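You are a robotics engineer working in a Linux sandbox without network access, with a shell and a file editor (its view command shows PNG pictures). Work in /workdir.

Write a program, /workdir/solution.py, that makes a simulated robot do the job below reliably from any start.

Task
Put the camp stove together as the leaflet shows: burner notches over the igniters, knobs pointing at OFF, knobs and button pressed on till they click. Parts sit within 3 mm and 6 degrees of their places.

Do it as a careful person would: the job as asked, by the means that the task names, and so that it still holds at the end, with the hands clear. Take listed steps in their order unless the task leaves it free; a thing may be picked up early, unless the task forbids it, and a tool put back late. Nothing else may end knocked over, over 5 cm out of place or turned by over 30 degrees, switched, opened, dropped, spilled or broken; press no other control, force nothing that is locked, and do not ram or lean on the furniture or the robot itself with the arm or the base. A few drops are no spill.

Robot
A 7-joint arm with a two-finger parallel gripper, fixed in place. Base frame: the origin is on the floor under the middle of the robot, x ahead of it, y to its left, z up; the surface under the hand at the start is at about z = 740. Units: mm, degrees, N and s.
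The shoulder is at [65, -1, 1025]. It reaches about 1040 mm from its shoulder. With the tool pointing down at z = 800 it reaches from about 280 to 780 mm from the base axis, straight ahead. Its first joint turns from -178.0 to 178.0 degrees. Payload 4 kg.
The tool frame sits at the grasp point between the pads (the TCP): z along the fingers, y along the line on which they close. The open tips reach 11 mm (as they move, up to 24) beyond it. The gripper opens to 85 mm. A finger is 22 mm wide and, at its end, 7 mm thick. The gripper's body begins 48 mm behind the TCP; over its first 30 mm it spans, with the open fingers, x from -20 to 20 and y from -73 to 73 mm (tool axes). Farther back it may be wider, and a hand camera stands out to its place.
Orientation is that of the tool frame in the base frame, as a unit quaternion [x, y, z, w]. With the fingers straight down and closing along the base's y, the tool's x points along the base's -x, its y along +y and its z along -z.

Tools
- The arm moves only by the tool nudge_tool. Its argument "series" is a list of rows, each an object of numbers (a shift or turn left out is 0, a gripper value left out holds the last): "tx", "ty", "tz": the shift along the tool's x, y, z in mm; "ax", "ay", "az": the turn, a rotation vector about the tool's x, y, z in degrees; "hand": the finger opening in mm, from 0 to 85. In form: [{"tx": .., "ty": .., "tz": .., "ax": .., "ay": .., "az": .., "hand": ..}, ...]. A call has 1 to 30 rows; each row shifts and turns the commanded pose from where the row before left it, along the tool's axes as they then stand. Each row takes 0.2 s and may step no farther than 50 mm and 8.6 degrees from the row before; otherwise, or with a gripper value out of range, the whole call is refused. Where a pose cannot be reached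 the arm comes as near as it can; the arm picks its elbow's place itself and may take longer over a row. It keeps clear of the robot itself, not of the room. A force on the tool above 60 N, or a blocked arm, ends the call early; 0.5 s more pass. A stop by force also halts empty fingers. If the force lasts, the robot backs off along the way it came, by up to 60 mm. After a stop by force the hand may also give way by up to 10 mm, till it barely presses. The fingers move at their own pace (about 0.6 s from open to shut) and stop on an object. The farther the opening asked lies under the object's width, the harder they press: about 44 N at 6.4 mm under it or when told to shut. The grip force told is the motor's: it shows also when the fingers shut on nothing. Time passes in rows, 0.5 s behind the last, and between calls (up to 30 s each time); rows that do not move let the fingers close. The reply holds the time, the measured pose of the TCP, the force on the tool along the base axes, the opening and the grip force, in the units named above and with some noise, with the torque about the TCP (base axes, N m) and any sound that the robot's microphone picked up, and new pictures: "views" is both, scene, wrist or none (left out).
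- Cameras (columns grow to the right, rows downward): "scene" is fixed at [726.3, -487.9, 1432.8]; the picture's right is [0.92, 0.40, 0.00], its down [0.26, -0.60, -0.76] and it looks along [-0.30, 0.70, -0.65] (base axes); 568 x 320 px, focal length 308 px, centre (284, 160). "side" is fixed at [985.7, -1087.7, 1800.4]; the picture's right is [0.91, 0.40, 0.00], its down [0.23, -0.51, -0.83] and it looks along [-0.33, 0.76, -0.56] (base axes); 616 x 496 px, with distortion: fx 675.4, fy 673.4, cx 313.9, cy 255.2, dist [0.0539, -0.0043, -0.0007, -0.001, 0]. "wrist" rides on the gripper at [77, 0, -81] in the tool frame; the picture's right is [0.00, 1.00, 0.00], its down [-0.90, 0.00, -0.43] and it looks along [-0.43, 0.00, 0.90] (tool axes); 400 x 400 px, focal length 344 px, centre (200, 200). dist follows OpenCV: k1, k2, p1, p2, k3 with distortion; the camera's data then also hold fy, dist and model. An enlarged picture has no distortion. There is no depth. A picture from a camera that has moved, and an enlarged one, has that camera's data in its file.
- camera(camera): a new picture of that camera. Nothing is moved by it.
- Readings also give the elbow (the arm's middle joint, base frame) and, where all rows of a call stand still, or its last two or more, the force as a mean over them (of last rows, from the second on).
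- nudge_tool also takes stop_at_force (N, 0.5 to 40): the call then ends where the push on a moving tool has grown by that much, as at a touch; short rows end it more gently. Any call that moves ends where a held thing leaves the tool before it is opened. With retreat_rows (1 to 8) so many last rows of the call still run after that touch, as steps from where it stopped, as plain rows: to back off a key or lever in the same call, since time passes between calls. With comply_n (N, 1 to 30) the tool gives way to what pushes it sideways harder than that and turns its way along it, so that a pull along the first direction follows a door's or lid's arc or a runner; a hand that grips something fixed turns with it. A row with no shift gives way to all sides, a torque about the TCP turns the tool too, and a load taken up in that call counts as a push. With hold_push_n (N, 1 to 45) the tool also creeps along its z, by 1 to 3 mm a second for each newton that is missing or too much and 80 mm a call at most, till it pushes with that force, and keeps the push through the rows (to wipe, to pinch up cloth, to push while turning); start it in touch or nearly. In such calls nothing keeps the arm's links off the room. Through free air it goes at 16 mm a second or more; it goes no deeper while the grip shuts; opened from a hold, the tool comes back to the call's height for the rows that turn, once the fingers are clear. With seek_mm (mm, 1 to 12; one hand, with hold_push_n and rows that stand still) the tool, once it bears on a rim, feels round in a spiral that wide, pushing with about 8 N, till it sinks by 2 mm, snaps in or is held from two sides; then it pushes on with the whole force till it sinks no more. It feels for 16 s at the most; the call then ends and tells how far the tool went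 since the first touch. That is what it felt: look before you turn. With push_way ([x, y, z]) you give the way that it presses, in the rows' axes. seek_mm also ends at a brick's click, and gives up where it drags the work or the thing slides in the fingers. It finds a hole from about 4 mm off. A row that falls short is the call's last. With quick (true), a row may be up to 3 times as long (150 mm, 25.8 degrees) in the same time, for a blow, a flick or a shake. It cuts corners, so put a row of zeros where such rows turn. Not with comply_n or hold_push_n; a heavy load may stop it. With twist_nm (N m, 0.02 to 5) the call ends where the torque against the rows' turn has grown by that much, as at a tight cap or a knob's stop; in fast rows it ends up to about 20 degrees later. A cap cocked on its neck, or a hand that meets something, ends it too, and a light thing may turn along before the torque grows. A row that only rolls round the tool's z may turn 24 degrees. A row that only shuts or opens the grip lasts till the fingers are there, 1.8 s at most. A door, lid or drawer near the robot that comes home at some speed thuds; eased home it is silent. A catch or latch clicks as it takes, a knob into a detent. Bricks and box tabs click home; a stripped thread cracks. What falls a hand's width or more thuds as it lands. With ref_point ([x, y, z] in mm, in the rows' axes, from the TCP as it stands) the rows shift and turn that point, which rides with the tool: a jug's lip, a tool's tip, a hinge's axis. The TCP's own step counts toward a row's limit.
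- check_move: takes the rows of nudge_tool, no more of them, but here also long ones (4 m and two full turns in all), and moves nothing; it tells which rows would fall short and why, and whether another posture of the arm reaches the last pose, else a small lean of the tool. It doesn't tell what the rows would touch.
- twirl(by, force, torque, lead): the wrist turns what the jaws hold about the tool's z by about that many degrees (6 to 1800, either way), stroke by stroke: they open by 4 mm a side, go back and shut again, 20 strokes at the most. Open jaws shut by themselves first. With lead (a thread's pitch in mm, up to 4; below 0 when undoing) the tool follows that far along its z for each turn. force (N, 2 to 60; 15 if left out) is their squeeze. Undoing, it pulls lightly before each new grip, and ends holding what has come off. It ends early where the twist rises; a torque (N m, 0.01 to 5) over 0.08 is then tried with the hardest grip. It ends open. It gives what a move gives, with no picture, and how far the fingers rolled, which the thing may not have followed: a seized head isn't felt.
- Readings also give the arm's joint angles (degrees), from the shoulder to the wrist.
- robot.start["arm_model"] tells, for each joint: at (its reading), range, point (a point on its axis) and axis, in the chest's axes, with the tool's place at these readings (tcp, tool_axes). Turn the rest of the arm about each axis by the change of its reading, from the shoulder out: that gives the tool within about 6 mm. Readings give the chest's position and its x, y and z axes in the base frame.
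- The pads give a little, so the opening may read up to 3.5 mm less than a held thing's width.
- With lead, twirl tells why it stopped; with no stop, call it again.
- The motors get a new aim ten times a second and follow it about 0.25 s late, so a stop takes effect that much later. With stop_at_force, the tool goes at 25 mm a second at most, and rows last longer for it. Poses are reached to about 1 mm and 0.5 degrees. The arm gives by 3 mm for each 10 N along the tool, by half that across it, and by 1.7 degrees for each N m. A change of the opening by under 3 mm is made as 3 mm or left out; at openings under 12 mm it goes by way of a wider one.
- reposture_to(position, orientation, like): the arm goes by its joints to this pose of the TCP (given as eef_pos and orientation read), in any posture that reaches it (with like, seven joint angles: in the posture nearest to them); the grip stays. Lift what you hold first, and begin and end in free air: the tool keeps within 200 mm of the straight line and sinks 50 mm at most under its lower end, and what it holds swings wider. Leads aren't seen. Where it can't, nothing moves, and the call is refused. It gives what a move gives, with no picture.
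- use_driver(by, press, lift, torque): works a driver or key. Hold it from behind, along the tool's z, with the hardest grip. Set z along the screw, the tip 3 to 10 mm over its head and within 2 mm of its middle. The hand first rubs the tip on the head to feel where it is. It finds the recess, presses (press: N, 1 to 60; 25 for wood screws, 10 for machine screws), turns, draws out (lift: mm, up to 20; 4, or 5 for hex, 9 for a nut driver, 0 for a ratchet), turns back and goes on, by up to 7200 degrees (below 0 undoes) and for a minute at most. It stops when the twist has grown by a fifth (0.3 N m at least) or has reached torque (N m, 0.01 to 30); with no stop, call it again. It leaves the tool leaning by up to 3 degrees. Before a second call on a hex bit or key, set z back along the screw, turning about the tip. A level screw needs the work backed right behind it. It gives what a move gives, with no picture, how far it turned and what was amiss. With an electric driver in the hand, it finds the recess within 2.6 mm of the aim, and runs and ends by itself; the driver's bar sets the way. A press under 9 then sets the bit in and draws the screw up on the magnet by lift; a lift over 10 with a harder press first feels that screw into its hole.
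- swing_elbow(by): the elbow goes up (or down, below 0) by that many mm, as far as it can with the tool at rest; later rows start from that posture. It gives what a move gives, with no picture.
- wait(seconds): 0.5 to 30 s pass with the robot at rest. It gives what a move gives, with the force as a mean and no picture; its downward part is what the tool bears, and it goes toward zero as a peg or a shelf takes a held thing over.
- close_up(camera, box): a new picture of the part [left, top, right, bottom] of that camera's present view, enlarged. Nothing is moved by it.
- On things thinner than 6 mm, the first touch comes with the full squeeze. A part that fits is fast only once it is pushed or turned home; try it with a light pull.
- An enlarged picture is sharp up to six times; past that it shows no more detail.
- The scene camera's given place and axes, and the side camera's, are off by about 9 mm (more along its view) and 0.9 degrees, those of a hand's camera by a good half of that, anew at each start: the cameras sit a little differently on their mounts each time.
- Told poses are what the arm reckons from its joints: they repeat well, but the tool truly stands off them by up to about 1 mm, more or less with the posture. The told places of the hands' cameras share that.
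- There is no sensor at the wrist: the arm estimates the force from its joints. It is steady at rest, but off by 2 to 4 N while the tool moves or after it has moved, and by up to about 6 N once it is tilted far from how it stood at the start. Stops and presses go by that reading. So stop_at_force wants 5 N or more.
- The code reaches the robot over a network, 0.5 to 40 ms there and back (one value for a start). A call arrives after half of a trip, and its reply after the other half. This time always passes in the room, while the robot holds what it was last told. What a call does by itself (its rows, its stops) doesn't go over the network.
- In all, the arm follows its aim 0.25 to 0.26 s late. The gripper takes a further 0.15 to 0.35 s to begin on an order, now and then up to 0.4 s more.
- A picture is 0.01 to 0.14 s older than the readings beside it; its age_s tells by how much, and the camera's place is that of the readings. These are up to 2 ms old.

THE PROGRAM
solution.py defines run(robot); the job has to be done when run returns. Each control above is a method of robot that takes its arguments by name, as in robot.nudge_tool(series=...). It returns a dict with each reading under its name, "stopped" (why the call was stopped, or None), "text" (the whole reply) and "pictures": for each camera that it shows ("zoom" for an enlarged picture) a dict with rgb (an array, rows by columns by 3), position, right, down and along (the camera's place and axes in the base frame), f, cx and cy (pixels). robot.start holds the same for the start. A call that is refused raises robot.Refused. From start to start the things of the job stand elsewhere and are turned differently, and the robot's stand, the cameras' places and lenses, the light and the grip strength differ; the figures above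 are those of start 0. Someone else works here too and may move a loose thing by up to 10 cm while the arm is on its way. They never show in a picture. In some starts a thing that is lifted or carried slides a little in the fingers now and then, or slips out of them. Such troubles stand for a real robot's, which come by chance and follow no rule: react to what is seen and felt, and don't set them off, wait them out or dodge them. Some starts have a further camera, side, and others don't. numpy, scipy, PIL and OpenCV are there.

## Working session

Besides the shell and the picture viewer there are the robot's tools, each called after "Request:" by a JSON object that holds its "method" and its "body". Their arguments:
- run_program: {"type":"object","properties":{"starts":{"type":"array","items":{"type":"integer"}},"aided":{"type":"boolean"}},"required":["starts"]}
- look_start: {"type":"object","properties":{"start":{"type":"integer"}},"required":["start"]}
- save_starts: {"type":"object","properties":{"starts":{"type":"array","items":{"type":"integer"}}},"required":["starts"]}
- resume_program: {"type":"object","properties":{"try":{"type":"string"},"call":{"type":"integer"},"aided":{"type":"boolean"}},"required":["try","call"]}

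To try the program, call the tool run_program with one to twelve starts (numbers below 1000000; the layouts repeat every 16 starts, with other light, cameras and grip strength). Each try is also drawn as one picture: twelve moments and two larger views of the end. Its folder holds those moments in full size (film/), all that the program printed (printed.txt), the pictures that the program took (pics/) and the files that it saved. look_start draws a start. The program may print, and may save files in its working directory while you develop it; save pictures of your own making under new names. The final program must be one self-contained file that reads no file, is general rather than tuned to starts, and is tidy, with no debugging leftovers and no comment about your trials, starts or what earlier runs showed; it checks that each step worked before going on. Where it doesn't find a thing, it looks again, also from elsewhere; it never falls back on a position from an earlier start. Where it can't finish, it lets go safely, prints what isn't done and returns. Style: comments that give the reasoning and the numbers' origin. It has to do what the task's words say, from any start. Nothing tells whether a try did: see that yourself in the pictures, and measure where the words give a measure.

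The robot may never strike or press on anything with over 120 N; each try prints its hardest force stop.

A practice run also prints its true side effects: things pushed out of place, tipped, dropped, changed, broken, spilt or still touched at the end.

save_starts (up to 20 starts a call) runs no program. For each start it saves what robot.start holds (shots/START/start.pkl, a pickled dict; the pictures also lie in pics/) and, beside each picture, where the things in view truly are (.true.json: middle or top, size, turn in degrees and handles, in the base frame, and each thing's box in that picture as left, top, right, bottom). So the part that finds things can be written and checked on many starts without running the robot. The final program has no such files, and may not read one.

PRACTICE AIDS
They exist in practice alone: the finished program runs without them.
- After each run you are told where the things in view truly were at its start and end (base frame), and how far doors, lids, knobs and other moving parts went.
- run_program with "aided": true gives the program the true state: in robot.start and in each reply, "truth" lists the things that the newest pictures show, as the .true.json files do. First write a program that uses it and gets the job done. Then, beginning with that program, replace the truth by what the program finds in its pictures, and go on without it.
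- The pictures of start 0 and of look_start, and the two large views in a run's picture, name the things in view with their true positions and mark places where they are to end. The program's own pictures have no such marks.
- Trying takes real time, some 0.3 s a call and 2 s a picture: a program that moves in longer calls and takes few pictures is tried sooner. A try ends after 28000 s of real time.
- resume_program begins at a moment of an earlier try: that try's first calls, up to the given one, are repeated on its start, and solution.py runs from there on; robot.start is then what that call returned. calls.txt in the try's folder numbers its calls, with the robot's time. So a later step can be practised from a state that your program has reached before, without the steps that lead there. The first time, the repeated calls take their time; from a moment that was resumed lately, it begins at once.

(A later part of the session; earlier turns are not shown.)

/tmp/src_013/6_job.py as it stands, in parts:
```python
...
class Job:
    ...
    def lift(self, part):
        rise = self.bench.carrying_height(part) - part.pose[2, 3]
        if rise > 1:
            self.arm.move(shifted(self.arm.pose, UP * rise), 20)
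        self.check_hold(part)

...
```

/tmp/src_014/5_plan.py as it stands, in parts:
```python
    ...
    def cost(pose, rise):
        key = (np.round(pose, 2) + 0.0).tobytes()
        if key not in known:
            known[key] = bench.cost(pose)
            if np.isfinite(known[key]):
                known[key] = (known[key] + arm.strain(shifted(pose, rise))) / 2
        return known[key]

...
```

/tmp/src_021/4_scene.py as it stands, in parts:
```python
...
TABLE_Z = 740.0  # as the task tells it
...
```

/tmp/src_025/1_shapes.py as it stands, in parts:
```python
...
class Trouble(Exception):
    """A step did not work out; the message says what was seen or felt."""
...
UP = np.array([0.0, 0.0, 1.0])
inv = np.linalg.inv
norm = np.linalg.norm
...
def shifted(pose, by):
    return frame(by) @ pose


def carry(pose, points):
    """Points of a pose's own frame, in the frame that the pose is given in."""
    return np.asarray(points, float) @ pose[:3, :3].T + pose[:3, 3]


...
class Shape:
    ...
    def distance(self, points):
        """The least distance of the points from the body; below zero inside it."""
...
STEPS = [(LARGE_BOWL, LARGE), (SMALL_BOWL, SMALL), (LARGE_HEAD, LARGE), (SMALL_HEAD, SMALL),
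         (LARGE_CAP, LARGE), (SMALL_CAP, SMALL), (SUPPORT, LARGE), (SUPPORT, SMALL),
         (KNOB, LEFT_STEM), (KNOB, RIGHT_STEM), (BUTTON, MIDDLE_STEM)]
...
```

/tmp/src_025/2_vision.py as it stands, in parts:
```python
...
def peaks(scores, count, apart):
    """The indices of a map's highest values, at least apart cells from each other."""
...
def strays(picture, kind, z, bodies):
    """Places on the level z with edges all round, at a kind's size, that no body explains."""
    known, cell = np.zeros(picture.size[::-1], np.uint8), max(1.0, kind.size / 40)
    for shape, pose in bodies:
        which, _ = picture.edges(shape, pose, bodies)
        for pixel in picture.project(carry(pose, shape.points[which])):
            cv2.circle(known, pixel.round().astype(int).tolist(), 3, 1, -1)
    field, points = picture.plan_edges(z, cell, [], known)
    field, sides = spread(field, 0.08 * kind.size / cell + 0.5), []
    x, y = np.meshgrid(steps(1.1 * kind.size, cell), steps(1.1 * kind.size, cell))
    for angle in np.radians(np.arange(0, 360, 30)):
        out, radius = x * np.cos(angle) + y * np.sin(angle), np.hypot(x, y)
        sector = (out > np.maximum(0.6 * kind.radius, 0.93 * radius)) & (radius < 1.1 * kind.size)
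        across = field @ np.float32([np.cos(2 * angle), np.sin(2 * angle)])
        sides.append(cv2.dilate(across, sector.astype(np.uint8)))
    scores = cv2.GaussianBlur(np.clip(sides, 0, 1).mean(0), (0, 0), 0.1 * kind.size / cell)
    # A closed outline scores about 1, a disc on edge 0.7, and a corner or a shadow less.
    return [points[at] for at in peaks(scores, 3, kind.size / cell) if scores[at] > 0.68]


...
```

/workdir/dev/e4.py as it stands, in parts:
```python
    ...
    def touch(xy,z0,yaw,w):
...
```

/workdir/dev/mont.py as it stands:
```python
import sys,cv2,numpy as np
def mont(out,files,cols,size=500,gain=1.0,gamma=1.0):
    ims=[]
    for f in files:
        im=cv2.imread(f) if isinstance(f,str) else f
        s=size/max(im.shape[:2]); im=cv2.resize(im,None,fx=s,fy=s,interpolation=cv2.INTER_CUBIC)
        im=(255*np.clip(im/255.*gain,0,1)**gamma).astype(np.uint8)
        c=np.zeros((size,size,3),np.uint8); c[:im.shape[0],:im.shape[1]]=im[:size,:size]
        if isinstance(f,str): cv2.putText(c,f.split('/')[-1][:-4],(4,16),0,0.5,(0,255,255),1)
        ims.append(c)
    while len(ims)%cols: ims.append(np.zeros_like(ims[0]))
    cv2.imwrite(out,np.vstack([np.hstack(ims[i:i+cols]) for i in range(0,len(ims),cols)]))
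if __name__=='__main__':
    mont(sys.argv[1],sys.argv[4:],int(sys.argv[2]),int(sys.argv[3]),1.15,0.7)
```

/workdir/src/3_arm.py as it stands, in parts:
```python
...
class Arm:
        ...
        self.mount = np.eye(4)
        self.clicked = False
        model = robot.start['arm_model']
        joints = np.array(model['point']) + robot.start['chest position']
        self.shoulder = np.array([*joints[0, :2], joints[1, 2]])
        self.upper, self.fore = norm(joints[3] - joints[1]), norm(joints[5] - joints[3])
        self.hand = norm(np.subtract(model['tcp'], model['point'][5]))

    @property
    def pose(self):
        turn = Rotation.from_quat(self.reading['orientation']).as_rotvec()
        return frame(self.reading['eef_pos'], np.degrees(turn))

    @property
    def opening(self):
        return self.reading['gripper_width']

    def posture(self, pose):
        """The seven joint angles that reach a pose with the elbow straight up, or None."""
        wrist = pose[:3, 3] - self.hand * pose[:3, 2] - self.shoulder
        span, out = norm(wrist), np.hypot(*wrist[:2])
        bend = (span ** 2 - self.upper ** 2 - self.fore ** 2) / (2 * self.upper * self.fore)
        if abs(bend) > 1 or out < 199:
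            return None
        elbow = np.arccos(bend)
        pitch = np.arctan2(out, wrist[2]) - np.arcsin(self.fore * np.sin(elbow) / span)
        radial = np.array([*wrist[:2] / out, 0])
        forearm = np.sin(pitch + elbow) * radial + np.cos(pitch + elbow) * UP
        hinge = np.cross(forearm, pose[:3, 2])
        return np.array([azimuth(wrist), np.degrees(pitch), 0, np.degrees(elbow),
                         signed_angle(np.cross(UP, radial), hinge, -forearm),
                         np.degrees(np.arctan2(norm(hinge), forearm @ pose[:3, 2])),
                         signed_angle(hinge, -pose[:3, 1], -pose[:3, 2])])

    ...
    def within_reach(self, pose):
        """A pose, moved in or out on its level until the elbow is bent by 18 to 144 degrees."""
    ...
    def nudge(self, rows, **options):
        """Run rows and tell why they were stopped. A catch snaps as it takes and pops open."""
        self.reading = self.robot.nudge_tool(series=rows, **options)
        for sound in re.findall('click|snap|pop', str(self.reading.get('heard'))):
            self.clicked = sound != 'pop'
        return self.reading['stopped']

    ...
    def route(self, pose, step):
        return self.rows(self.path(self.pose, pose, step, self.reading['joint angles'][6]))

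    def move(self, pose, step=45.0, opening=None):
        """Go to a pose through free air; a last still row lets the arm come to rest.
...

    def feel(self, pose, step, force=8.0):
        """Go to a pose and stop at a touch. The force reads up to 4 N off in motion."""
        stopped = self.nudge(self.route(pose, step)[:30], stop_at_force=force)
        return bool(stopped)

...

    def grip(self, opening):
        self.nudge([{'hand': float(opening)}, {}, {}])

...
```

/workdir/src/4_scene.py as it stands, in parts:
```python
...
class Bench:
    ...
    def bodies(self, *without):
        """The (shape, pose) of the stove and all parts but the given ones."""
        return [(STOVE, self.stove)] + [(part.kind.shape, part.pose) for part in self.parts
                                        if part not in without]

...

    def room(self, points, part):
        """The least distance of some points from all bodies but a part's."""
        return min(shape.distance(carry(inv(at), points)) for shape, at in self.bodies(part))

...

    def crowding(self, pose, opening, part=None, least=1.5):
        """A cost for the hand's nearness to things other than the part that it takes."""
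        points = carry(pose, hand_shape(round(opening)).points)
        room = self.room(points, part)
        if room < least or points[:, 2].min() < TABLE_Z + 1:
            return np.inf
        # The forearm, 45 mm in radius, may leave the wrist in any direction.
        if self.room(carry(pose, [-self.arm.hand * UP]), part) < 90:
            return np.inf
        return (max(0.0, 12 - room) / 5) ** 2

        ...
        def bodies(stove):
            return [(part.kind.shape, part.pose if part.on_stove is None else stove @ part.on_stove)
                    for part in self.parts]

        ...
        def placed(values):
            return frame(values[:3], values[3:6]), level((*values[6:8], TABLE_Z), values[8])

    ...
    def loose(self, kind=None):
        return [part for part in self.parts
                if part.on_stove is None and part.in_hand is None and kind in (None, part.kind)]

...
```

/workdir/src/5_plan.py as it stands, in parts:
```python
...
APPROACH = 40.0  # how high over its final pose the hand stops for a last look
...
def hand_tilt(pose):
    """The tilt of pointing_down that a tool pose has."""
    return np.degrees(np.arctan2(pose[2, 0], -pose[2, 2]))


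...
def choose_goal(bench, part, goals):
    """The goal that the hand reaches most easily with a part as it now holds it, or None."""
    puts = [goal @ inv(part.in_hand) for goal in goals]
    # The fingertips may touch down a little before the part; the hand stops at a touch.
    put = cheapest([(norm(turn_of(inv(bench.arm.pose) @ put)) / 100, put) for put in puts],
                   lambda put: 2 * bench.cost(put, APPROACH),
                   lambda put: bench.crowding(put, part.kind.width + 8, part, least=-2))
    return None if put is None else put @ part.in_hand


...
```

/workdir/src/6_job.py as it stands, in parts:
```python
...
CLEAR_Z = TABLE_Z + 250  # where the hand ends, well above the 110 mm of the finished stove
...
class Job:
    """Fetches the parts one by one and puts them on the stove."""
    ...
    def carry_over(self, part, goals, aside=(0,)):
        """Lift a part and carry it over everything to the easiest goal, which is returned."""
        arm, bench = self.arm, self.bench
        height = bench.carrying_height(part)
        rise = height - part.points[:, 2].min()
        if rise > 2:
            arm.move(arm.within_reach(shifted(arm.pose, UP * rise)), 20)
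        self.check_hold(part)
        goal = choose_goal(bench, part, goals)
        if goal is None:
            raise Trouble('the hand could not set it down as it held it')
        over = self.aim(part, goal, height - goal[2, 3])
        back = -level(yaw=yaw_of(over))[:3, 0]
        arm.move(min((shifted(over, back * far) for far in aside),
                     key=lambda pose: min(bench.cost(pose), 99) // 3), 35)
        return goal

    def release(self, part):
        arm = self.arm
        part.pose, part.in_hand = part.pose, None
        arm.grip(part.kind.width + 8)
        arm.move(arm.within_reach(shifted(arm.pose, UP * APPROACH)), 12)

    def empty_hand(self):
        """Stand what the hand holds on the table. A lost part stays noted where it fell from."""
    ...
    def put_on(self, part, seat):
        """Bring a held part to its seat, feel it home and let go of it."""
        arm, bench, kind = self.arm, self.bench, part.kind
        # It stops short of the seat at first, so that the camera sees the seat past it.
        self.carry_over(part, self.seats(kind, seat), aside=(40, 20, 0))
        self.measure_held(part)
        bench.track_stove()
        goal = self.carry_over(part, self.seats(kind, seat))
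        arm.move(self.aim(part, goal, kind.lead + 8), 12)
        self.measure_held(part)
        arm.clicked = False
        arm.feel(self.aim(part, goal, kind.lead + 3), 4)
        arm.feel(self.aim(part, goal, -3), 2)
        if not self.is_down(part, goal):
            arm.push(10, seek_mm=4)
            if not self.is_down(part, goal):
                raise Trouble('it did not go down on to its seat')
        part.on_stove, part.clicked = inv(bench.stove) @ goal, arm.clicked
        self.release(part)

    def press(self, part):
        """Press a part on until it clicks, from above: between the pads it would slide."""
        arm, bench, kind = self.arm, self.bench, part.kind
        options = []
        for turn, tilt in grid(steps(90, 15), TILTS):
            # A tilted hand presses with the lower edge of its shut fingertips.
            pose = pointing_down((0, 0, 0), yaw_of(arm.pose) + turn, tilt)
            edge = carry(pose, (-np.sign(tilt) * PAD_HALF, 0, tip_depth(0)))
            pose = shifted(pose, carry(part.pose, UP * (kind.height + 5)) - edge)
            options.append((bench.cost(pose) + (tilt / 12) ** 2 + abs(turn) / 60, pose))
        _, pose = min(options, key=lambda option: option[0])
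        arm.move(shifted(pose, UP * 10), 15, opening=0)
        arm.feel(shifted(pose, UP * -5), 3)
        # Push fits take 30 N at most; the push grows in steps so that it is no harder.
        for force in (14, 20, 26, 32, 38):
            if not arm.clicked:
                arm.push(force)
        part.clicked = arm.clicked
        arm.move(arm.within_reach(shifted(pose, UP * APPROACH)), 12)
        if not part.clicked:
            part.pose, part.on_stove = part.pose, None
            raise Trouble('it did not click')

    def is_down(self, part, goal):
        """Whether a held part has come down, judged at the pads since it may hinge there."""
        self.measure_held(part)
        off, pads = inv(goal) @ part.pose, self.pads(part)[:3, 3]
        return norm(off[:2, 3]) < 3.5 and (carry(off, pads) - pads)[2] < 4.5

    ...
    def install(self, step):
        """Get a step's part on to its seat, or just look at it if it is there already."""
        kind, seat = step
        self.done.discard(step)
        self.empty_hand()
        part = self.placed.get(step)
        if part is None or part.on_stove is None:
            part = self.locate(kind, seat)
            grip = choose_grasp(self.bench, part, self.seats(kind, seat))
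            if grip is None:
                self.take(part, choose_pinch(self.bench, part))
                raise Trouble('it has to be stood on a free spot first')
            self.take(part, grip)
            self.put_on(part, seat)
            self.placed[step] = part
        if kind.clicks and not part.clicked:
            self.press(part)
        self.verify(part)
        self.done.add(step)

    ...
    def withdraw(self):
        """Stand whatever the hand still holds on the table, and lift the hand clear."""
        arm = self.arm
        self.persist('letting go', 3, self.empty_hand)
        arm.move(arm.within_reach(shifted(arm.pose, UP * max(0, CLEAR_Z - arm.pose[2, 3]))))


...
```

```bash
cd /workdir && python dev/mont.py /tmp/m.png 4 420 runs/025_start13/fit_018_views.jpg runs/025_start13/fit_020_views.jpg runs/025_start13/fit_027_views.jpg runs/025_start13/fit_029_inspect.jpg runs/025_start10/fit_052_views.jpg runs/025_start10/fit_057_views.jpg runs/025_start10/fit_061_inspect.jpg $(ls runs/025_start10/fit_07[0-9]*.jpg | head -1); awk '/===== small drip bowl/{c++} c>=1' runs/025_start13/log.txt | grep -v "nudge" | cut -c1-220 | sed -n 70,100p
```

```text
      fit 37 views q=0.54 n=111 (0.08 0.52 0.25 0.54 0.16 0.09 0.50 0.28 0.14 0.12) spread=[inf inf inf inf inf inf]
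  triangulate t=754.1 False [657.28 364.8  751.58] [-118.77   48.39   85.39]
      fit 38 views q=0.28 n=164 (0.26 0.23 0.24 0.23 0.17 0.06 0.24 0.20 0.28 0.20) spread=[inf inf inf inf inf inf]
  triangulate t=772.1 False [542.14 470.13 781.67] [-39.77 158.47   9.2 ]
      fit 39 views q=0.34 n=71 (0.00 0.24 0.22 0.21 0.24 0.00 0.16 0.25 0.26 0.34) spread=[inf inf inf inf inf inf]
  triangulate t=789.4 False [550.39 474.17 736.11] [-2.91 -0.91  0.07]
      strays [[551. 475. 775.]
 [617. 382. 775.]
 [676. 650. 775.]]
      fit 40 views q=0.55 n=152 (0.52 0.55 0.53 0.20 0.47 0.08 0.16 0.20 0.13 0.12) spread=[inf inf inf inf inf inf]
  triangulate t=817.6 False [616.85 407.04 756.35] [ 27.31  69.18 -39.74]
      fit 41 views q=0.72 n=45 (0.00 0.24 0.20 0.22 0.72 0.00 0.17 0.00 0.20 0.24) spread=[inf inf inf inf inf inf]
  triangulate t=833.6 False [549.71 474.87 735.34] [ 0.54  0.38 -0.  ]
      strays [[543. 806. 775.]]
      strays [[568. 253. 775.]
 [275. 161. 775.]
 [308. 227. 775.]]
      fit 42 views q=0.87 n=562 (0.44 0.87 0.86 0.86 0.86 0.50 0.86 0.87 0.17 0.20) spread=[inf inf inf inf inf inf]
  triangulate t=866.3 True [595.42 253.42 753.2 ] [ 16.69   4.97 -30.18]
  recover t=866.3 small drip bowl [595.42 253.42 753.2 ] [ 16.69   4.97 -30.18] tilt 17 from [551.15 475.36 809.74]
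  locate t=866.3 ===== small drip bowl [595.42 253.42 753.2 ] [ 16.69   4.97 -30.18]
      fit 43 inspect q=0.89 n=292 (0.89 0.89) spread=[0.03 0.02 0.01 0.01 0.01 0.23]
  inspect t=882.2 True [595.89 252.87 753.2 ] [ 16.79   4.74 -31.82]
  take t=887.2 tilt 17 q=[-2.1, 49.4, -32.3, 93.5, 12.9, 36.5, 58.7]
  carry_over t=891.9 q=[34.6, 51.6, -23.9, 59.5, 19.4, 72.3, 34.1]
      fit 44 measure_held q=0.77 n=195 (0.77 0.57 0.76 0.76 0.76 0.77 0.76 0.58) spread=[2.11 0.05 0.22 0.11 0.1  2.13]
  measure_held t=891.9 change [-1.43 -0.62  1.39] [ 1.41 -0.39  0.64] F=[0.7, 1.5, -0.1] w=3.6
      fit 45 fit_stove q=0.82 n=160 (0.71 0.80 0.82 0.82 0.81) spread=[0.1  0.12 0.19 0.07 0.08 0.05]
  carry_over t=895.1 q=[39.2, 54.7, -23.0, 52.5, 20.2, 74.8, 32.6]
      fit 46 measure_held q=0.74 n=198 (0.73 0.74 0.73 0.74 0.73 0.73 0.70 0.71) spread=[2.11 0.06 0.23 0.12 0.11 2.13]
  measure_held t=896.3 change [ 0.01 -0.12  0.14] [ 0.28 -0.   -0.  ] F=[0.2, 0.1, 0.1] w=3.6
```

View /tmp/m.png

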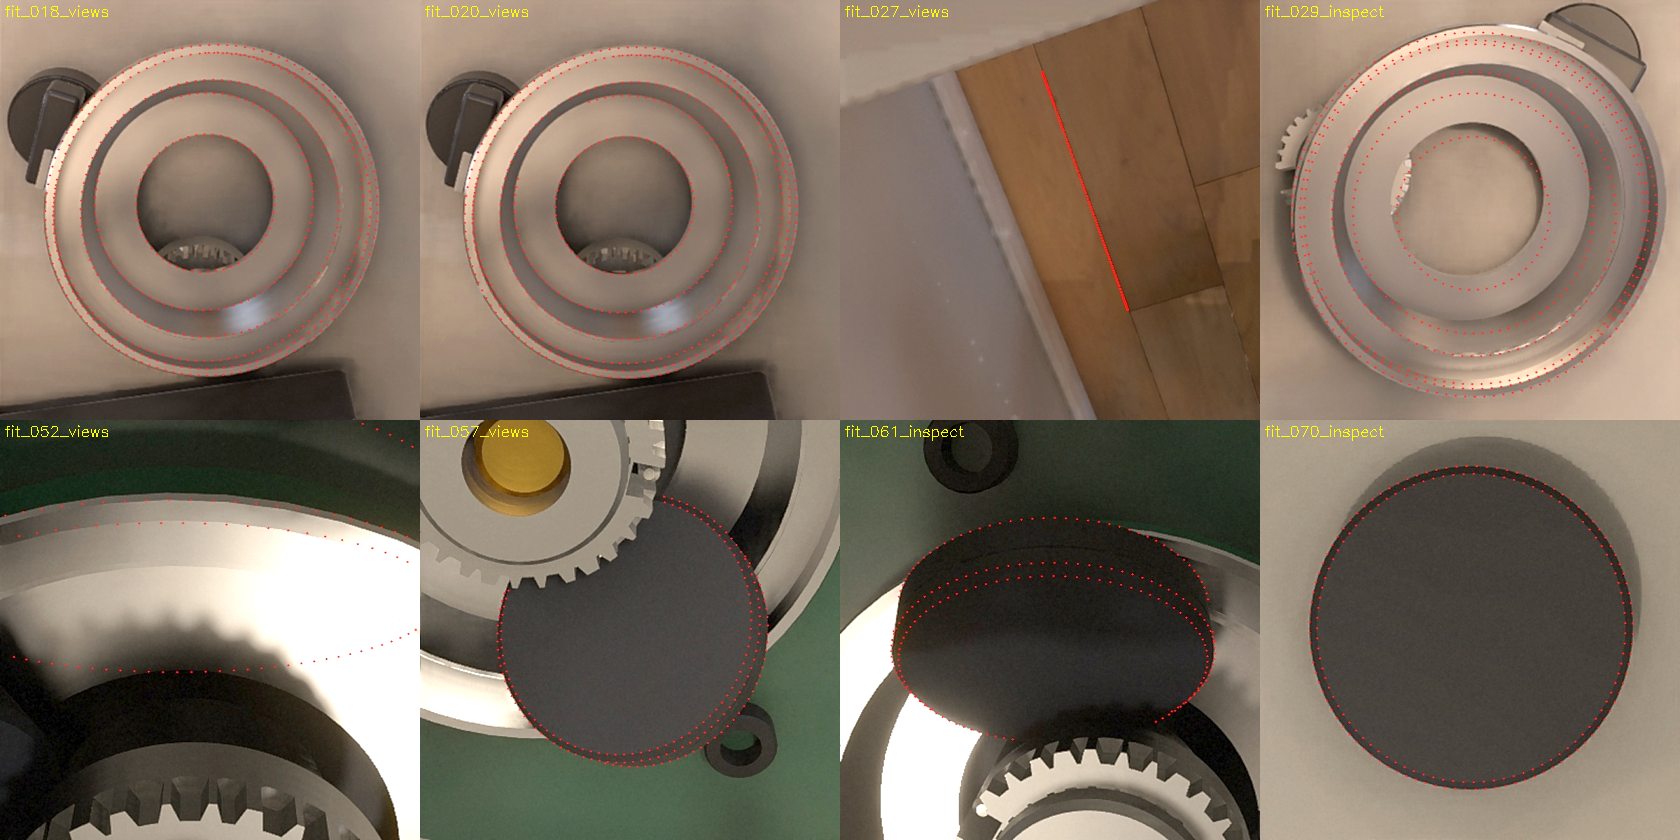

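```bash
cd /workdir && python - <<'E'
p='src/4_scene.py'; s=open(p).read()
old=s[s.index('    def room(self'):s.index('    def crowding(')]
new='''    def room(self, points, *without):
        """The least distance of some points from the stove and all parts but the given ones."""
        return min(shape.distance(carry(inv(at), points)) for shape, at in self.bodies(*without))

    def bears(self, part, pose):
        """Whether a part can rest in a pose: not sunk in, not afloat, not in its twin's place.

        Loose parts may hold it up, but its fall may as well have pushed them aside.
        """
        if any(shape is part.kind.shape and norm(at[:3, 3] - pose[:3, 3]) < 10
               for shape, at in self.bodies(part)):
            return False
        points = carry(pose, part.kind.shape.points)
        gap = min(self.room(points, part, *self.loose()), points[:, 2].min() - TABLE_Z)
        return gap > -4 and min(gap, self.room(points, part)) < 6

'''
s=s.replace(old,new); open(p,'w').write(s)

p='src/2_vision.py'; s=open(p).read()
s=s.replace("peaks(scores, 3, kind.size / cell) if scores[at] > 0.68]","peaks(scores, 5, kind.size / cell) if scores[at] > 0.68]")
open(p,'w').write(s)

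p='src/3_arm.py'; s=open(p).read()
old=s[s.index('    def feel('):s.index('    def grip(')]
new='''    def lift(self, by, step=45.0):
        self.move(self.within_reach(shifted(self.pose, UP * by)), step)

    def feel(self, pose, step):
        """Go to a pose and tell if a touch stopped it. The force reads 4 N off in motion."""
        return bool(self.nudge(self.route(pose, step)[:30], stop_at_force=8))

    def push(self, force, aside=(0, 0, 0), **options):
        """Bear straight down with a force, after a shift aside."""
        rows = self.rows([shifted(self.pose, aside)]) if np.any(aside) else []
        self.nudge(rows + [{}] * 6, hold_push_n=force, push_way=(-self.pose[2, :3]).tolist(),
                   **options)

'''
s=s.replace(old,new)
s=s.replace('''    def posture(self, pose):''','''    @property
    def force(self):
        return np.array(self.reading['ft_force'])

    def posture(self, pose):''')
open(p,'w').write(s)

p='src/6_job.py'; s=open(p).read()
s=s.replace("arm.move(arm.within_reach(shifted(arm.pose, UP * rise)), 20)","arm.lift(rise, 20)")
s=s.replace("arm.move(arm.within_reach(shifted(arm.pose, UP * APPROACH)), 12)","arm.lift(APPROACH, 12)")
s=s.replace("arm.move(arm.within_reach(shifted(arm.pose, UP * max(0, CLEAR_Z - arm.pose[2, 3]))))","arm.lift(max(0, CLEAR_Z - arm.pose[2, 3]))")
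old=s[s.index("        arm.move(shifted(pose, UP * 10), 15, opening=0)"):s.index("    def is_down(")]
new='''        arm.move(shifted(pose, UP * 10), 15, opening=0)
        unloaded = arm.force
        arm.feel(shifted(pose, UP * -5), 3)
        # Push fits take 30 N at most; the push grows in steps so that it is no harder. A
        # loaded arm also bends sideways, which would jam the part, so the hand gives way.
        for force in (14, 20, 26, 32, 38):
            if not arm.clicked:
                arm.push(force, aside=0.2 * (arm.force - unloaded) * [1, 1, 0])
        arm.lift(APPROACH, 12)
        part.clicked = arm.clicked
        if not part.clicked:
            part.pose, part.on_stove = part.pose, None
            raise Trouble('it did not click')

'''
s=s.replace(old,new)
s=s.replace('''            if not self.is_down(part, goal):
                raise Trouble('it did not go down on to its seat')
''','''            if not self.is_down(part, goal):
                # What lies under it may have been disturbed and is to be looked at again.
                self.done -= set([step for step in STEPS if step in self.done
                                  and step[1] == seat][-1:])
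                raise Trouble('it did not go down on to its seat')
''')
s=s.replace('''        self.empty_hand()
        part = self.placed.get(step)
''','''        self.empty_hand()
        for earlier in STEPS[:STEPS.index(step)]:
            if earlier not in self.done:
                self.install(earlier)
        part = self.placed.get(step)
''')
open(p,'w').write(s)
E
grep -n "within_reach" src/*.py; cat dev/only_knobs.py; sh dev/mk.sh dev/only_knobs.py
```

```text
src/3_arm.py:63:    def within_reach(self, pose):
src/3_arm.py:91:            poses = [self.within_reach(pointing_down(at[:3], at[3]) @ frame(turn=at[4:]))
src/3_arm.py:133:        self.move(self.within_reach(shifted(self.pose, UP * by)), step)
src/4_scene.py:148:            return arm.within_reach(shifted(low, UP * max(0.0, floor - low[2, 3])))
STEPS[:] = STEPS[-3:]
```

Request:
{"method": "run_program", "body": {"starts": [8,24,40,56]}}

```text
start 8: the program ran to its end; ended at 186 s after 123 calls; force stops 0; side effects: none; picture: runs/026_start8/film.png
truly, at the start (base frame, mm): camp stove middle [529.0, 464.0, 782.0], turned 132.0 degrees; large drip bowl middle [57.0, 682.0, 753.0], turned -148.0 degrees; large burner head middle [211.0, 476.0, 750.0], turned -71.0 degrees; large flame cap middle [273.0, 580.0, 746.0], turned -49.0 degrees; pan support middle [289.0, 787.0, 761.0], turned 43.0 degrees; small drip bowl middle [757.0, -4.0, 753.0], turned -132.0 degrees; small burner head middle [343.0, 321.0, 750.0], turned 179.0 degrees; small flame cap middle [427.0, 252.0, 746.0], turned 29.0 degrees; pan support middle [877.0, 213.0, 761.0], turned 51.0 degrees; stove knob middle [200.0, 628.0, 754.0], turned 2.0 degrees; stove knob middle [662.0, 184.0, 754.0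], turned 58.0 degrees; igniter button middle [684.0, 61.0, 749.0], turned 118.0 degrees
truly, at the end (base frame, mm): camp stove middle [529.0, 464.0, 782.0], turned 132.0 degrees; large drip bowl middle [57.0, 682.0, 753.0], turned -148.0 degrees; large burner head middle [211.0, 476.0, 750.0], turned -71.0 degrees; large flame cap middle [273.0, 580.0, 746.0], turned -49.0 degrees; pan support middle [289.0, 787.0, 761.0], turned 43.0 degrees; small drip bowl middle [757.0, -4.0, 753.0], turned -132.0 degrees; small burner head middle [343.0, 321.0, 750.0], turned 179.0 degrees; small flame cap middle [427.0, 252.0, 746.0], turned 29.0 degrees; pan support middle [877.0, 213.0, 761.0], turned 51.0 degrees; stove knob middle [539.0, 612.0, 827.0], turned 133.0 degrees; stove knob middle [677.0, 460.0, 827.0], turned 131.0 degrees; igniter button middle [608.0, 536.0, 822.0], turned 115.0 degrees; press leaflet middle [920.0, 510.0, 873.0], turned 135.0 degrees; stove leaflet middle [553.0, 884.0, 873.0], turned -38.0 degrees
The stove is put together.

start 24: the program ran to its end; ended at 261 s after 166 calls; force stops 0; side effects: none; picture: runs/026_start24/film.png
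truly, at the start (base frame, mm): camp stove middle [529.0, 464.0, 782.0], turned 132.0 degrees; large drip bowl middle [57.0, 682.0, 753.0], turned -148.0 degrees; large burner head middle [211.0, 476.0, 750.0], turned -71.0 degrees; large flame cap middle [273.0, 580.0, 746.0], turned -49.0 degrees; pan support middle [289.0, 787.0, 761.0], turned 43.0 degrees; small drip bowl middle [757.0, -4.0, 753.0], turned -132.0 degrees; small burner head middle [343.0, 321.0, 750.0], turned 179.0 degrees; small flame cap middle [427.0, 252.0, 746.0], turned 29.0 degrees; pan support middle [877.0, 213.0, 761.0], turned 51.0 degrees; stove knob middle [200.0, 628.0, 754.0], turned 2.0 degrees; stove knob middle [662.0, 184.0, 754.0], turned 58.0 degrees; igniter button middle [684.0, 61.0, 749.0], turned 118.0 degrees
truly, at the end (base frame, mm): camp stove middle [529.0, 464.0, 782.0], turned 132.0 degrees; large drip bowl middle [57.0, 682.0, 753.0], turned -148.0 degrees; large burner head middle [211.0, 476.0, 750.0], turned -71.0 degrees; large flame cap middle [273.0, 580.0, 746.0], turned -49.0 degrees; pan support middle [289.0, 787.0, 761.0], turned 43.0 degrees; small drip bowl middle [757.0, -4.0, 753.0], turned -132.0 degrees; small burner head middle [343.0, 321.0, 750.0], turned 179.0 degrees; small flame cap middle [427.0, 252.0, 746.0], turned 29.0 degrees; pan support middle [877.0, 213.0, 761.0], turned 51.0 degrees; stove knob middle [539.0, 612.0, 827.0], turned 133.0 degrees; stove knob middle [677.0, 460.0, 827.0], turned 132.0 degrees; igniter button middle [608.0, 536.0, 822.0], turned 116.0 degrees; press leaflet middle [920.0, 510.0, 873.0], turned 135.0 degrees; stove leaflet middle [553.0, 884.0, 873.0], turned -38.0 degrees
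knob, try 1: it was no longer where it had been seen
knob, try 1: the hand could not set it down as it held it
The stove is put together.

start 40: the program ran to its end; ended at 183 s after 122 calls; force stops 0; side effects: none; picture: runs/026_start40/film.png
truly, at the start (base frame, mm): camp stove middle [529.0, 464.0, 782.0], turned 132.0 degrees; large drip bowl middle [57.0, 682.0, 753.0], turned -148.0 degrees; large burner head middle [211.0, 476.0, 750.0], turned -71.0 degrees; large flame cap middle [273.0, 580.0, 746.0], turned -49.0 degrees; pan support middle [289.0, 787.0, 761.0], turned 43.0 degrees; small drip bowl middle [757.0, -4.0, 753.0], turned -132.0 degrees; small burner head middle [343.0, 321.0, 750.0], turned 179.0 degrees; small flame cap middle [427.0, 252.0, 746.0], turned 29.0 degrees; pan support middle [877.0, 213.0, 761.0], turned 51.0 degrees; stove knob middle [200.0, 628.0, 754.0], turned 2.0 degrees; stove knob middle [662.0, 184.0, 754.0], turned 58.0 degrees; igniter button middle [684.0, 61.0, 749.0], turned 118.0 degrees
truly, at the end (base frame, mm): camp stove middle [529.0, 464.0, 782.0], turned 132.0 degrees; large drip bowl middle [57.0, 682.0, 753.0], turned -148.0 degrees; large burner head middle [211.0, 476.0, 750.0], turned -71.0 degrees; large flame cap middle [273.0, 580.0, 746.0], turned -49.0 degrees; pan support middle [289.0, 787.0, 761.0], turned 43.0 degrees; small drip bowl middle [757.0, -4.0, 753.0], turned -132.0 degrees; small burner head middle [343.0, 321.0, 750.0], turned 179.0 degrees; small flame cap middle [427.0, 252.0, 746.0], turned 29.0 degrees; pan support middle [877.0, 213.0, 761.0], turned 51.0 degrees; stove knob middle [539.0, 612.0, 827.0], turned 133.0 degrees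; stove knob middle [677.0, 460.0, 827.0], turned 133.0 degrees; igniter button middle [608.0, 536.0, 822.0], turned 107.0 degrees; press leaflet middle [920.0, 510.0, 873.0], turned 135.0 degrees; stove leaflet middle [553.0, 884.0, 873.0], turned -38.0 degrees
The stove is put together.

start 56: the program ran to its end; ended at 186 s after 123 calls; force stops 0; side effects: none; picture: runs/026_start56/film.png
truly, at the start (base frame, mm): camp stove middle [529.0, 464.0, 782.0], turned 132.0 degrees; large drip bowl middle [57.0, 682.0, 753.0], turned -148.0 degrees; large burner head middle [211.0, 476.0, 750.0], turned -71.0 degrees; large flame cap middle [273.0, 580.0, 746.0], turned -49.0 degrees; pan support middle [289.0, 787.0, 761.0], turned 43.0 degrees; small drip bowl middle [757.0, -4.0, 753.0], turned -132.0 degrees; small burner head middle [343.0, 321.0, 750.0], turned 179.0 degrees; small flame cap middle [427.0, 252.0, 746.0], turned 29.0 degrees; pan support middle [877.0, 213.0, 761.0], turned 51.0 degrees; stove knob middle [200.0, 628.0, 754.0], turned 2.0 degrees; stove knob middle [662.0, 184.0, 754.0], turned 58.0 degrees; igniter button middle [684.0, 61.0, 749.0], turned 118.0 degrees
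truly, at the end (base frame, mm): camp stove middle [529.0, 464.0, 782.0], turned 132.0 degrees; large drip bowl middle [57.0, 682.0, 753.0], turned -148.0 degrees; large burner head middle [211.0, 476.0, 750.0], turned -71.0 degrees; large flame cap middle [273.0, 580.0, 746.0], turned -49.0 degrees; pan support middle [289.0, 787.0, 761.0], turned 43.0 degrees; small drip bowl middle [757.0, -4.0, 753.0], turned -132.0 degrees; small burner head middle [343.0, 321.0, 750.0], turned 179.0 degrees; small flame cap middle [427.0, 252.0, 746.0], turned 29.0 degrees; pan support middle [877.0, 213.0, 761.0], turned 51.0 degrees; stove knob middle [539.0, 612.0, 827.0], turned 132.0 degrees; stove knob middle [677.0, 460.0, 827.0], turned 132.0 degrees; igniter button middle [608.0, 536.0, 822.0], turned 114.0 degrees; press leaflet middle [920.0, 510.0, 873.0], turned 135.0 degrees; stove leaflet middle [553.0, 884.0, 873.0], turned -38.0 degrees
The stove is put together.
```

```bash
cd /workdir && for s in 8 24 40 56; do echo == $s; grep "hold_push\|snap" runs/026_start$s/log.txt | sed 's/.push_way.: \[[^]]*\]//' | cut -c1-170; done; grep -B12 -A6 "could not set" runs/026_start24/log.txt | cut -c1-220 | head -40
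```

```text
== 8
      nudge t=87.9 {'hold_push_n': 14, } pos=[679.6, 462.5, 867.2] F=[-1.8, -1.2, 13.5] w=0.0 gf=29.7 stopped=None [] 
      nudge t=89.8 {'hold_push_n': 20, } pos=[679.7, 462.7, 866.3] F=[-4.0, -3.8, 19.6] w=0.0 gf=30.0 stopped=None [('heard', 'snap')] 
      nudge t=135.6 {'hold_push_n': 14, } pos=[540.3, 614.6, 866.8] F=[-1.7, -2.5, 12.9] w=0.0 gf=29.9 stopped=None [] 
      nudge t=137.6 {'hold_push_n': 20, } pos=[539.8, 613.2, 866.5] F=[-3.5, -6.3, 19.7] w=0.0 gf=30.0 stopped=None [('heard', 'snap')] 
      nudge t=179.6 {'hold_push_n': 14, } pos=[610.5, 538.6, 857.1] F=[-4.6, -6.3, 14.4] w=0.0 gf=29.8 stopped=None [('heard', 'snap')] 
== 24
      nudge t=103.2 {'hold_push_n': 14, } pos=[682.3, 463.1, 867.0] F=[-1.3, -1.3, 13.3] w=0.0 gf=26.7 stopped=None [] 
      nudge t=105.1 {'hold_push_n': 20, } pos=[681.2, 462.3, 866.3] F=[-6.1, -5.1, 21.1] w=0.0 gf=26.8 stopped=None [('heard', 'snap')] 
      nudge t=212.4 {'hold_push_n': 14, } pos=[542.5, 614.9, 867.2] F=[-1.6, -3.7, 13.2] w=0.0 gf=27.1 stopped=None [] 
      nudge t=214.3 {'hold_push_n': 20, } pos=[542.1, 614.5, 866.2] F=[-2.7, -5.3, 19.5] w=0.0 gf=27.0 stopped=None [('heard', 'snap')] 
      nudge t=254.6 {'hold_push_n': 14, } pos=[611.5, 538.1, 857.2] F=[-3.5, -4.9, 13.3] w=0.0 gf=27.0 stopped=None [('heard', 'snap')] 
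== 40
      nudge t=83.8 {'hold_push_n': 14, } pos=[681.0, 462.7, 867.2] F=[-3.1, -3.2, 13.4] w=0.0 gf=19.0 stopped=None [] 
      nudge t=85.7 {'hold_push_n': 20, } pos=[680.8, 462.6, 866.2] F=[-6.4, -3.2, 20.3] w=0.0 gf=19.4 stopped=None [('heard', 'snap')] 
      nudge t=130.4 {'hold_push_n': 14, } pos=[539.0, 613.5, 867.3] F=[-2.9, -3.7, 13.5] w=0.0 gf=19.3 stopped=None [] 
      nudge t=132.3 {'hold_push_n': 20, } pos=[538.8, 612.8, 866.2] F=[-4.3, -6.1, 20.0] w=0.0 gf=19.1 stopped=None [('heard', 'snap')] 
      nudge t=177.5 {'hold_push_n': 14, } pos=[611.3, 539.0, 857.1] F=[-3.7, -4.4, 13.8] w=0.0 gf=19.0 stopped=None [('heard', 'snap')] 
== 56
      nudge t=93.0 {'hold_push_n': 14, } pos=[681.8, 462.6, 866.3] F=[-2.8, -2.5, 13.6] w=0.0 gf=22.2 stopped=None [] 
      nudge t=95.0 {'hold_push_n': 20, } pos=[680.7, 462.1, 865.5] F=[-5.7, -5.6, 20.5] w=0.0 gf=22.4 stopped=None [('heard', 'snap')] 
      nudge t=139.1 {'hold_push_n': 14, } pos=[539.4, 612.1, 866.8] F=[-1.8, -3.4, 13.7] w=0.0 gf=21.8 stopped=None [] 
      nudge t=141.0 {'hold_push_n': 20, } pos=[539.0, 612.2, 866.0] F=[-3.6, -5.0, 19.6] w=0.0 gf=22.0 stopped=None [('heard', 'snap')] 
      nudge t=178.2 {'hold_push_n': 14, } pos=[611.2, 539.2, 856.4] F=[-2.8, -4.7, 14.4] w=0.0 gf=22.2 stopped=None [('heard', 'snap')] 
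      fit 15 inspect q=0.95 n=286 (0.95 0.95) spread=[0.01 0.02 0.01 0.01 0.01 0.08]
  inspect t=113.1 True [200.37 627.93 740.  ] [0.  0.  1.5]
  locate t=113.1 ===== knob [200.37 627.93 740.  ] [0.  0.  1.5]
      fit 16 inspect q=0.82 n=278 (0.82 0.82) spread=[0.01 0.02 0.01 0.01 0.01 0.1 ]
  inspect t=121.7 True [199.72 628.2  740.  ] [-0.   -0.    1.14]
      nudge t=125.3 {'stop_at_force': 8} pos=[195.2, 630.4, 767.3] F=[-0.8, -0.8, 0.8] w=51.1 gf=0.1 stopped=None [] 
      nudge t=127.0 {} pos=[195.2, 630.3, 767.1] F=[-0.9, -0.9, 0.9] w=36.8 gf=37.2 stopped=None [] 
  take t=127.0 tilt 23 q=[93.2, 70.9, 19.2, 41.1, 3.1, 78.9, -115.3]
  carry_over t=133.2 q=[31.9, 66.5, -37.4, 35.0, 15.1, 70.6, 53.4]
      fit 17 measure_held q=0.83 n=262 (0.81 0.81 0.80 0.83 0.78 0.78 0.81 0.81) spread=[0.05 0.02 0.07 0.15 0.11 0.18]
  measure_held t=133.2 change [ 0.56  0.5  -0.78] [-1.29  1.26 -1.44] F=[-0.3, -2.0, -0.3] w=36.8
      fit 18 fit_stove q=0.91 n=166 (0.88 0.90 0.90 0.91 0.91) spread=[0.1  0.11 0.18 0.08 0.07 0.04]
  !! carry_over t=133.2: the hand could not set it down as it held it
  !! put_on t=133.2: the hand could not set it down as it held it
      nudge t=144.1 {'stop_at_force': 8} pos=[689.6, 160.9, 768.1] F=[0.3, -1.0, 0.0] w=36.8 gf=37.3 stopped=stopped in row 11: the force on the tool changed by as much as was asked; the commanded pose now lies on the r 
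      nudge t=145.4 {} pos=[689.6, 161.0, 767.8] F=[0.4, -0.7, 0.3] w=46.0 gf=0.0 stopped=None [] 
  release t=146.9 
  empty_hand t=146.9 
      strays [[690. 164. 775.]]
      fit 19 views q=0.82 n=274 (0.82 0.81 0.66 0.60 0.57 0.82 0.64 0.58 0.63 0.61) spread=[inf inf inf inf inf inf]
```

```bash
cd /workdir && python - <<'E'
p='src/5_plan.py'; s=open(p).read()
s=s.replace("lambda put: 2 * bench.cost(put, APPROACH),","lambda put: 2 * bench.cost(put, APPROACH / 2),")
s=s.replace('''    # The fingertips may touch down a little before the part; the hand stops at a touch.
''','''    # The limits are looser than when the grasp was chosen, since the part shifts a little
    # in the fingers. If these touch down just before the part, the hand stops at the touch.
''')
open(p,'w').write(s)
p='src/6_job.py'; s=open(p).read()
s=s.replace('''        arm.move(min((shifted(over, back * far) for far in aside),
                     key=lambda pose: min(bench.cost(pose), 99) // 3), 35)
''','''        arm.move(min((arm.within_reach(shifted(over, back * far)) for far in aside),
                     key=lambda pose: min(bench.cost(pose), 99) // 3), 35)
''')
open(p,'w').write(s)
E
cat > dev/e5.py <<'E'
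STEPS[:] = STEPS[-3:-2]
_press = Job.press
def _press2(job, part):
    _press(job, part)
    arm = job.arm
    top = arm.pose
    for gain, opt in ((0, {}), (0.2, {}), (0.5, {}), (0, dict(comply_n=3))):
        arm.move(shifted(top, UP * -30), 15)
        unloaded = arm.force
        arm.feel(shifted(top, UP * -41), 3)
        print('gain', gain, opt, 'unloaded', unloaded, arm.pose[:3, 3])
        for force in (14, 20, 26, 32):
            try: arm.push(force, aside=gain * (arm.force - unloaded) * [1, 1, 0], **opt)
            except Exception as e: print(e); break
            print('   ', force, arm.force - unloaded, arm.pose[:3, 3], round(hand_tilt(arm.pose), 1))
        arm.lift(20, 12)
Job.press = _press2
E
sh dev/mk.sh dev/e5.py
```

```text
(no output)
```

Request:
{"method": "run_program", "body": {"starts": [8]}}

```text
start 8: the program ran to its end; ended at 171 s after 106 calls; force stops 0; side effects: none; picture: runs/027_start8/film.png
truly, at the start (base frame, mm): camp stove middle [529.0, 464.0, 782.0], turned 132.0 degrees; large drip bowl middle [57.0, 682.0, 753.0], turned -148.0 degrees; large burner head middle [211.0, 476.0, 750.0], turned -71.0 degrees; large flame cap middle [273.0, 580.0, 746.0], turned -49.0 degrees; pan support middle [289.0, 787.0, 761.0], turned 43.0 degrees; small drip bowl middle [757.0, -4.0, 753.0], turned -132.0 degrees; small burner head middle [343.0, 321.0, 750.0], turned 179.0 degrees; small flame cap middle [427.0, 252.0, 746.0], turned 29.0 degrees; pan support middle [877.0, 213.0, 761.0], turned 51.0 degrees; stove knob middle [200.0, 628.0, 754.0], turned 2.0 degrees; stove knob middle [662.0, 184.0, 754.0], turned 58.0 degrees; igniter button middle [684.0, 61.0, 749.0], turned 118.0 degrees
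truly, at the end (base frame, mm): camp stove middle [529.0, 464.0, 782.0], turned 132.0 degrees; large drip bowl middle [57.0, 682.0, 753.0], turned -148.0 degrees; large burner head middle [211.0, 476.0, 750.0], turned -71.0 degrees; large flame cap middle [273.0, 580.0, 746.0], turned -49.0 degrees; pan support middle [289.0, 787.0, 761.0], turned 43.0 degrees; small drip bowl middle [757.0, -4.0, 753.0], turned -132.0 degrees; small burner head middle [343.0, 321.0, 750.0], turned 179.0 degrees; small flame cap middle [427.0, 252.0, 746.0], turned 29.0 degrees; pan support middle [877.0, 213.0, 761.0], turned 51.0 degrees; stove knob middle [200.0, 628.0, 754.0], turned 2.0 degrees; stove knob middle [677.0, 460.0, 827.0], turned 133.0 degrees; igniter button middle [684.0, 61.0, 749.0], turned 118.0 degrees; press leaflet middle [920.0, 510.0, 873.0], turned 135.0 degrees
knob, try 1: it did not click
gain 0 {} unloaded [ 0.6 -0.8 -0.9] [680.3 462.7 866.4]
    14 [-4.7 -5.1 14.3] [680.2 462.6 866.3] 17.3
    20 [-7.  -7.  20.3] [680.2 462.6 866.3] 17.5
    26 [-9.1 -8.6 26.5] [680.1 462.6 866.2] 17.6
    32 [-11.5 -10.4  32.7] [680.1 462.5 866.2] 17.8
knob, try 2: the arm fell short of a pose
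The stove is put together.
```

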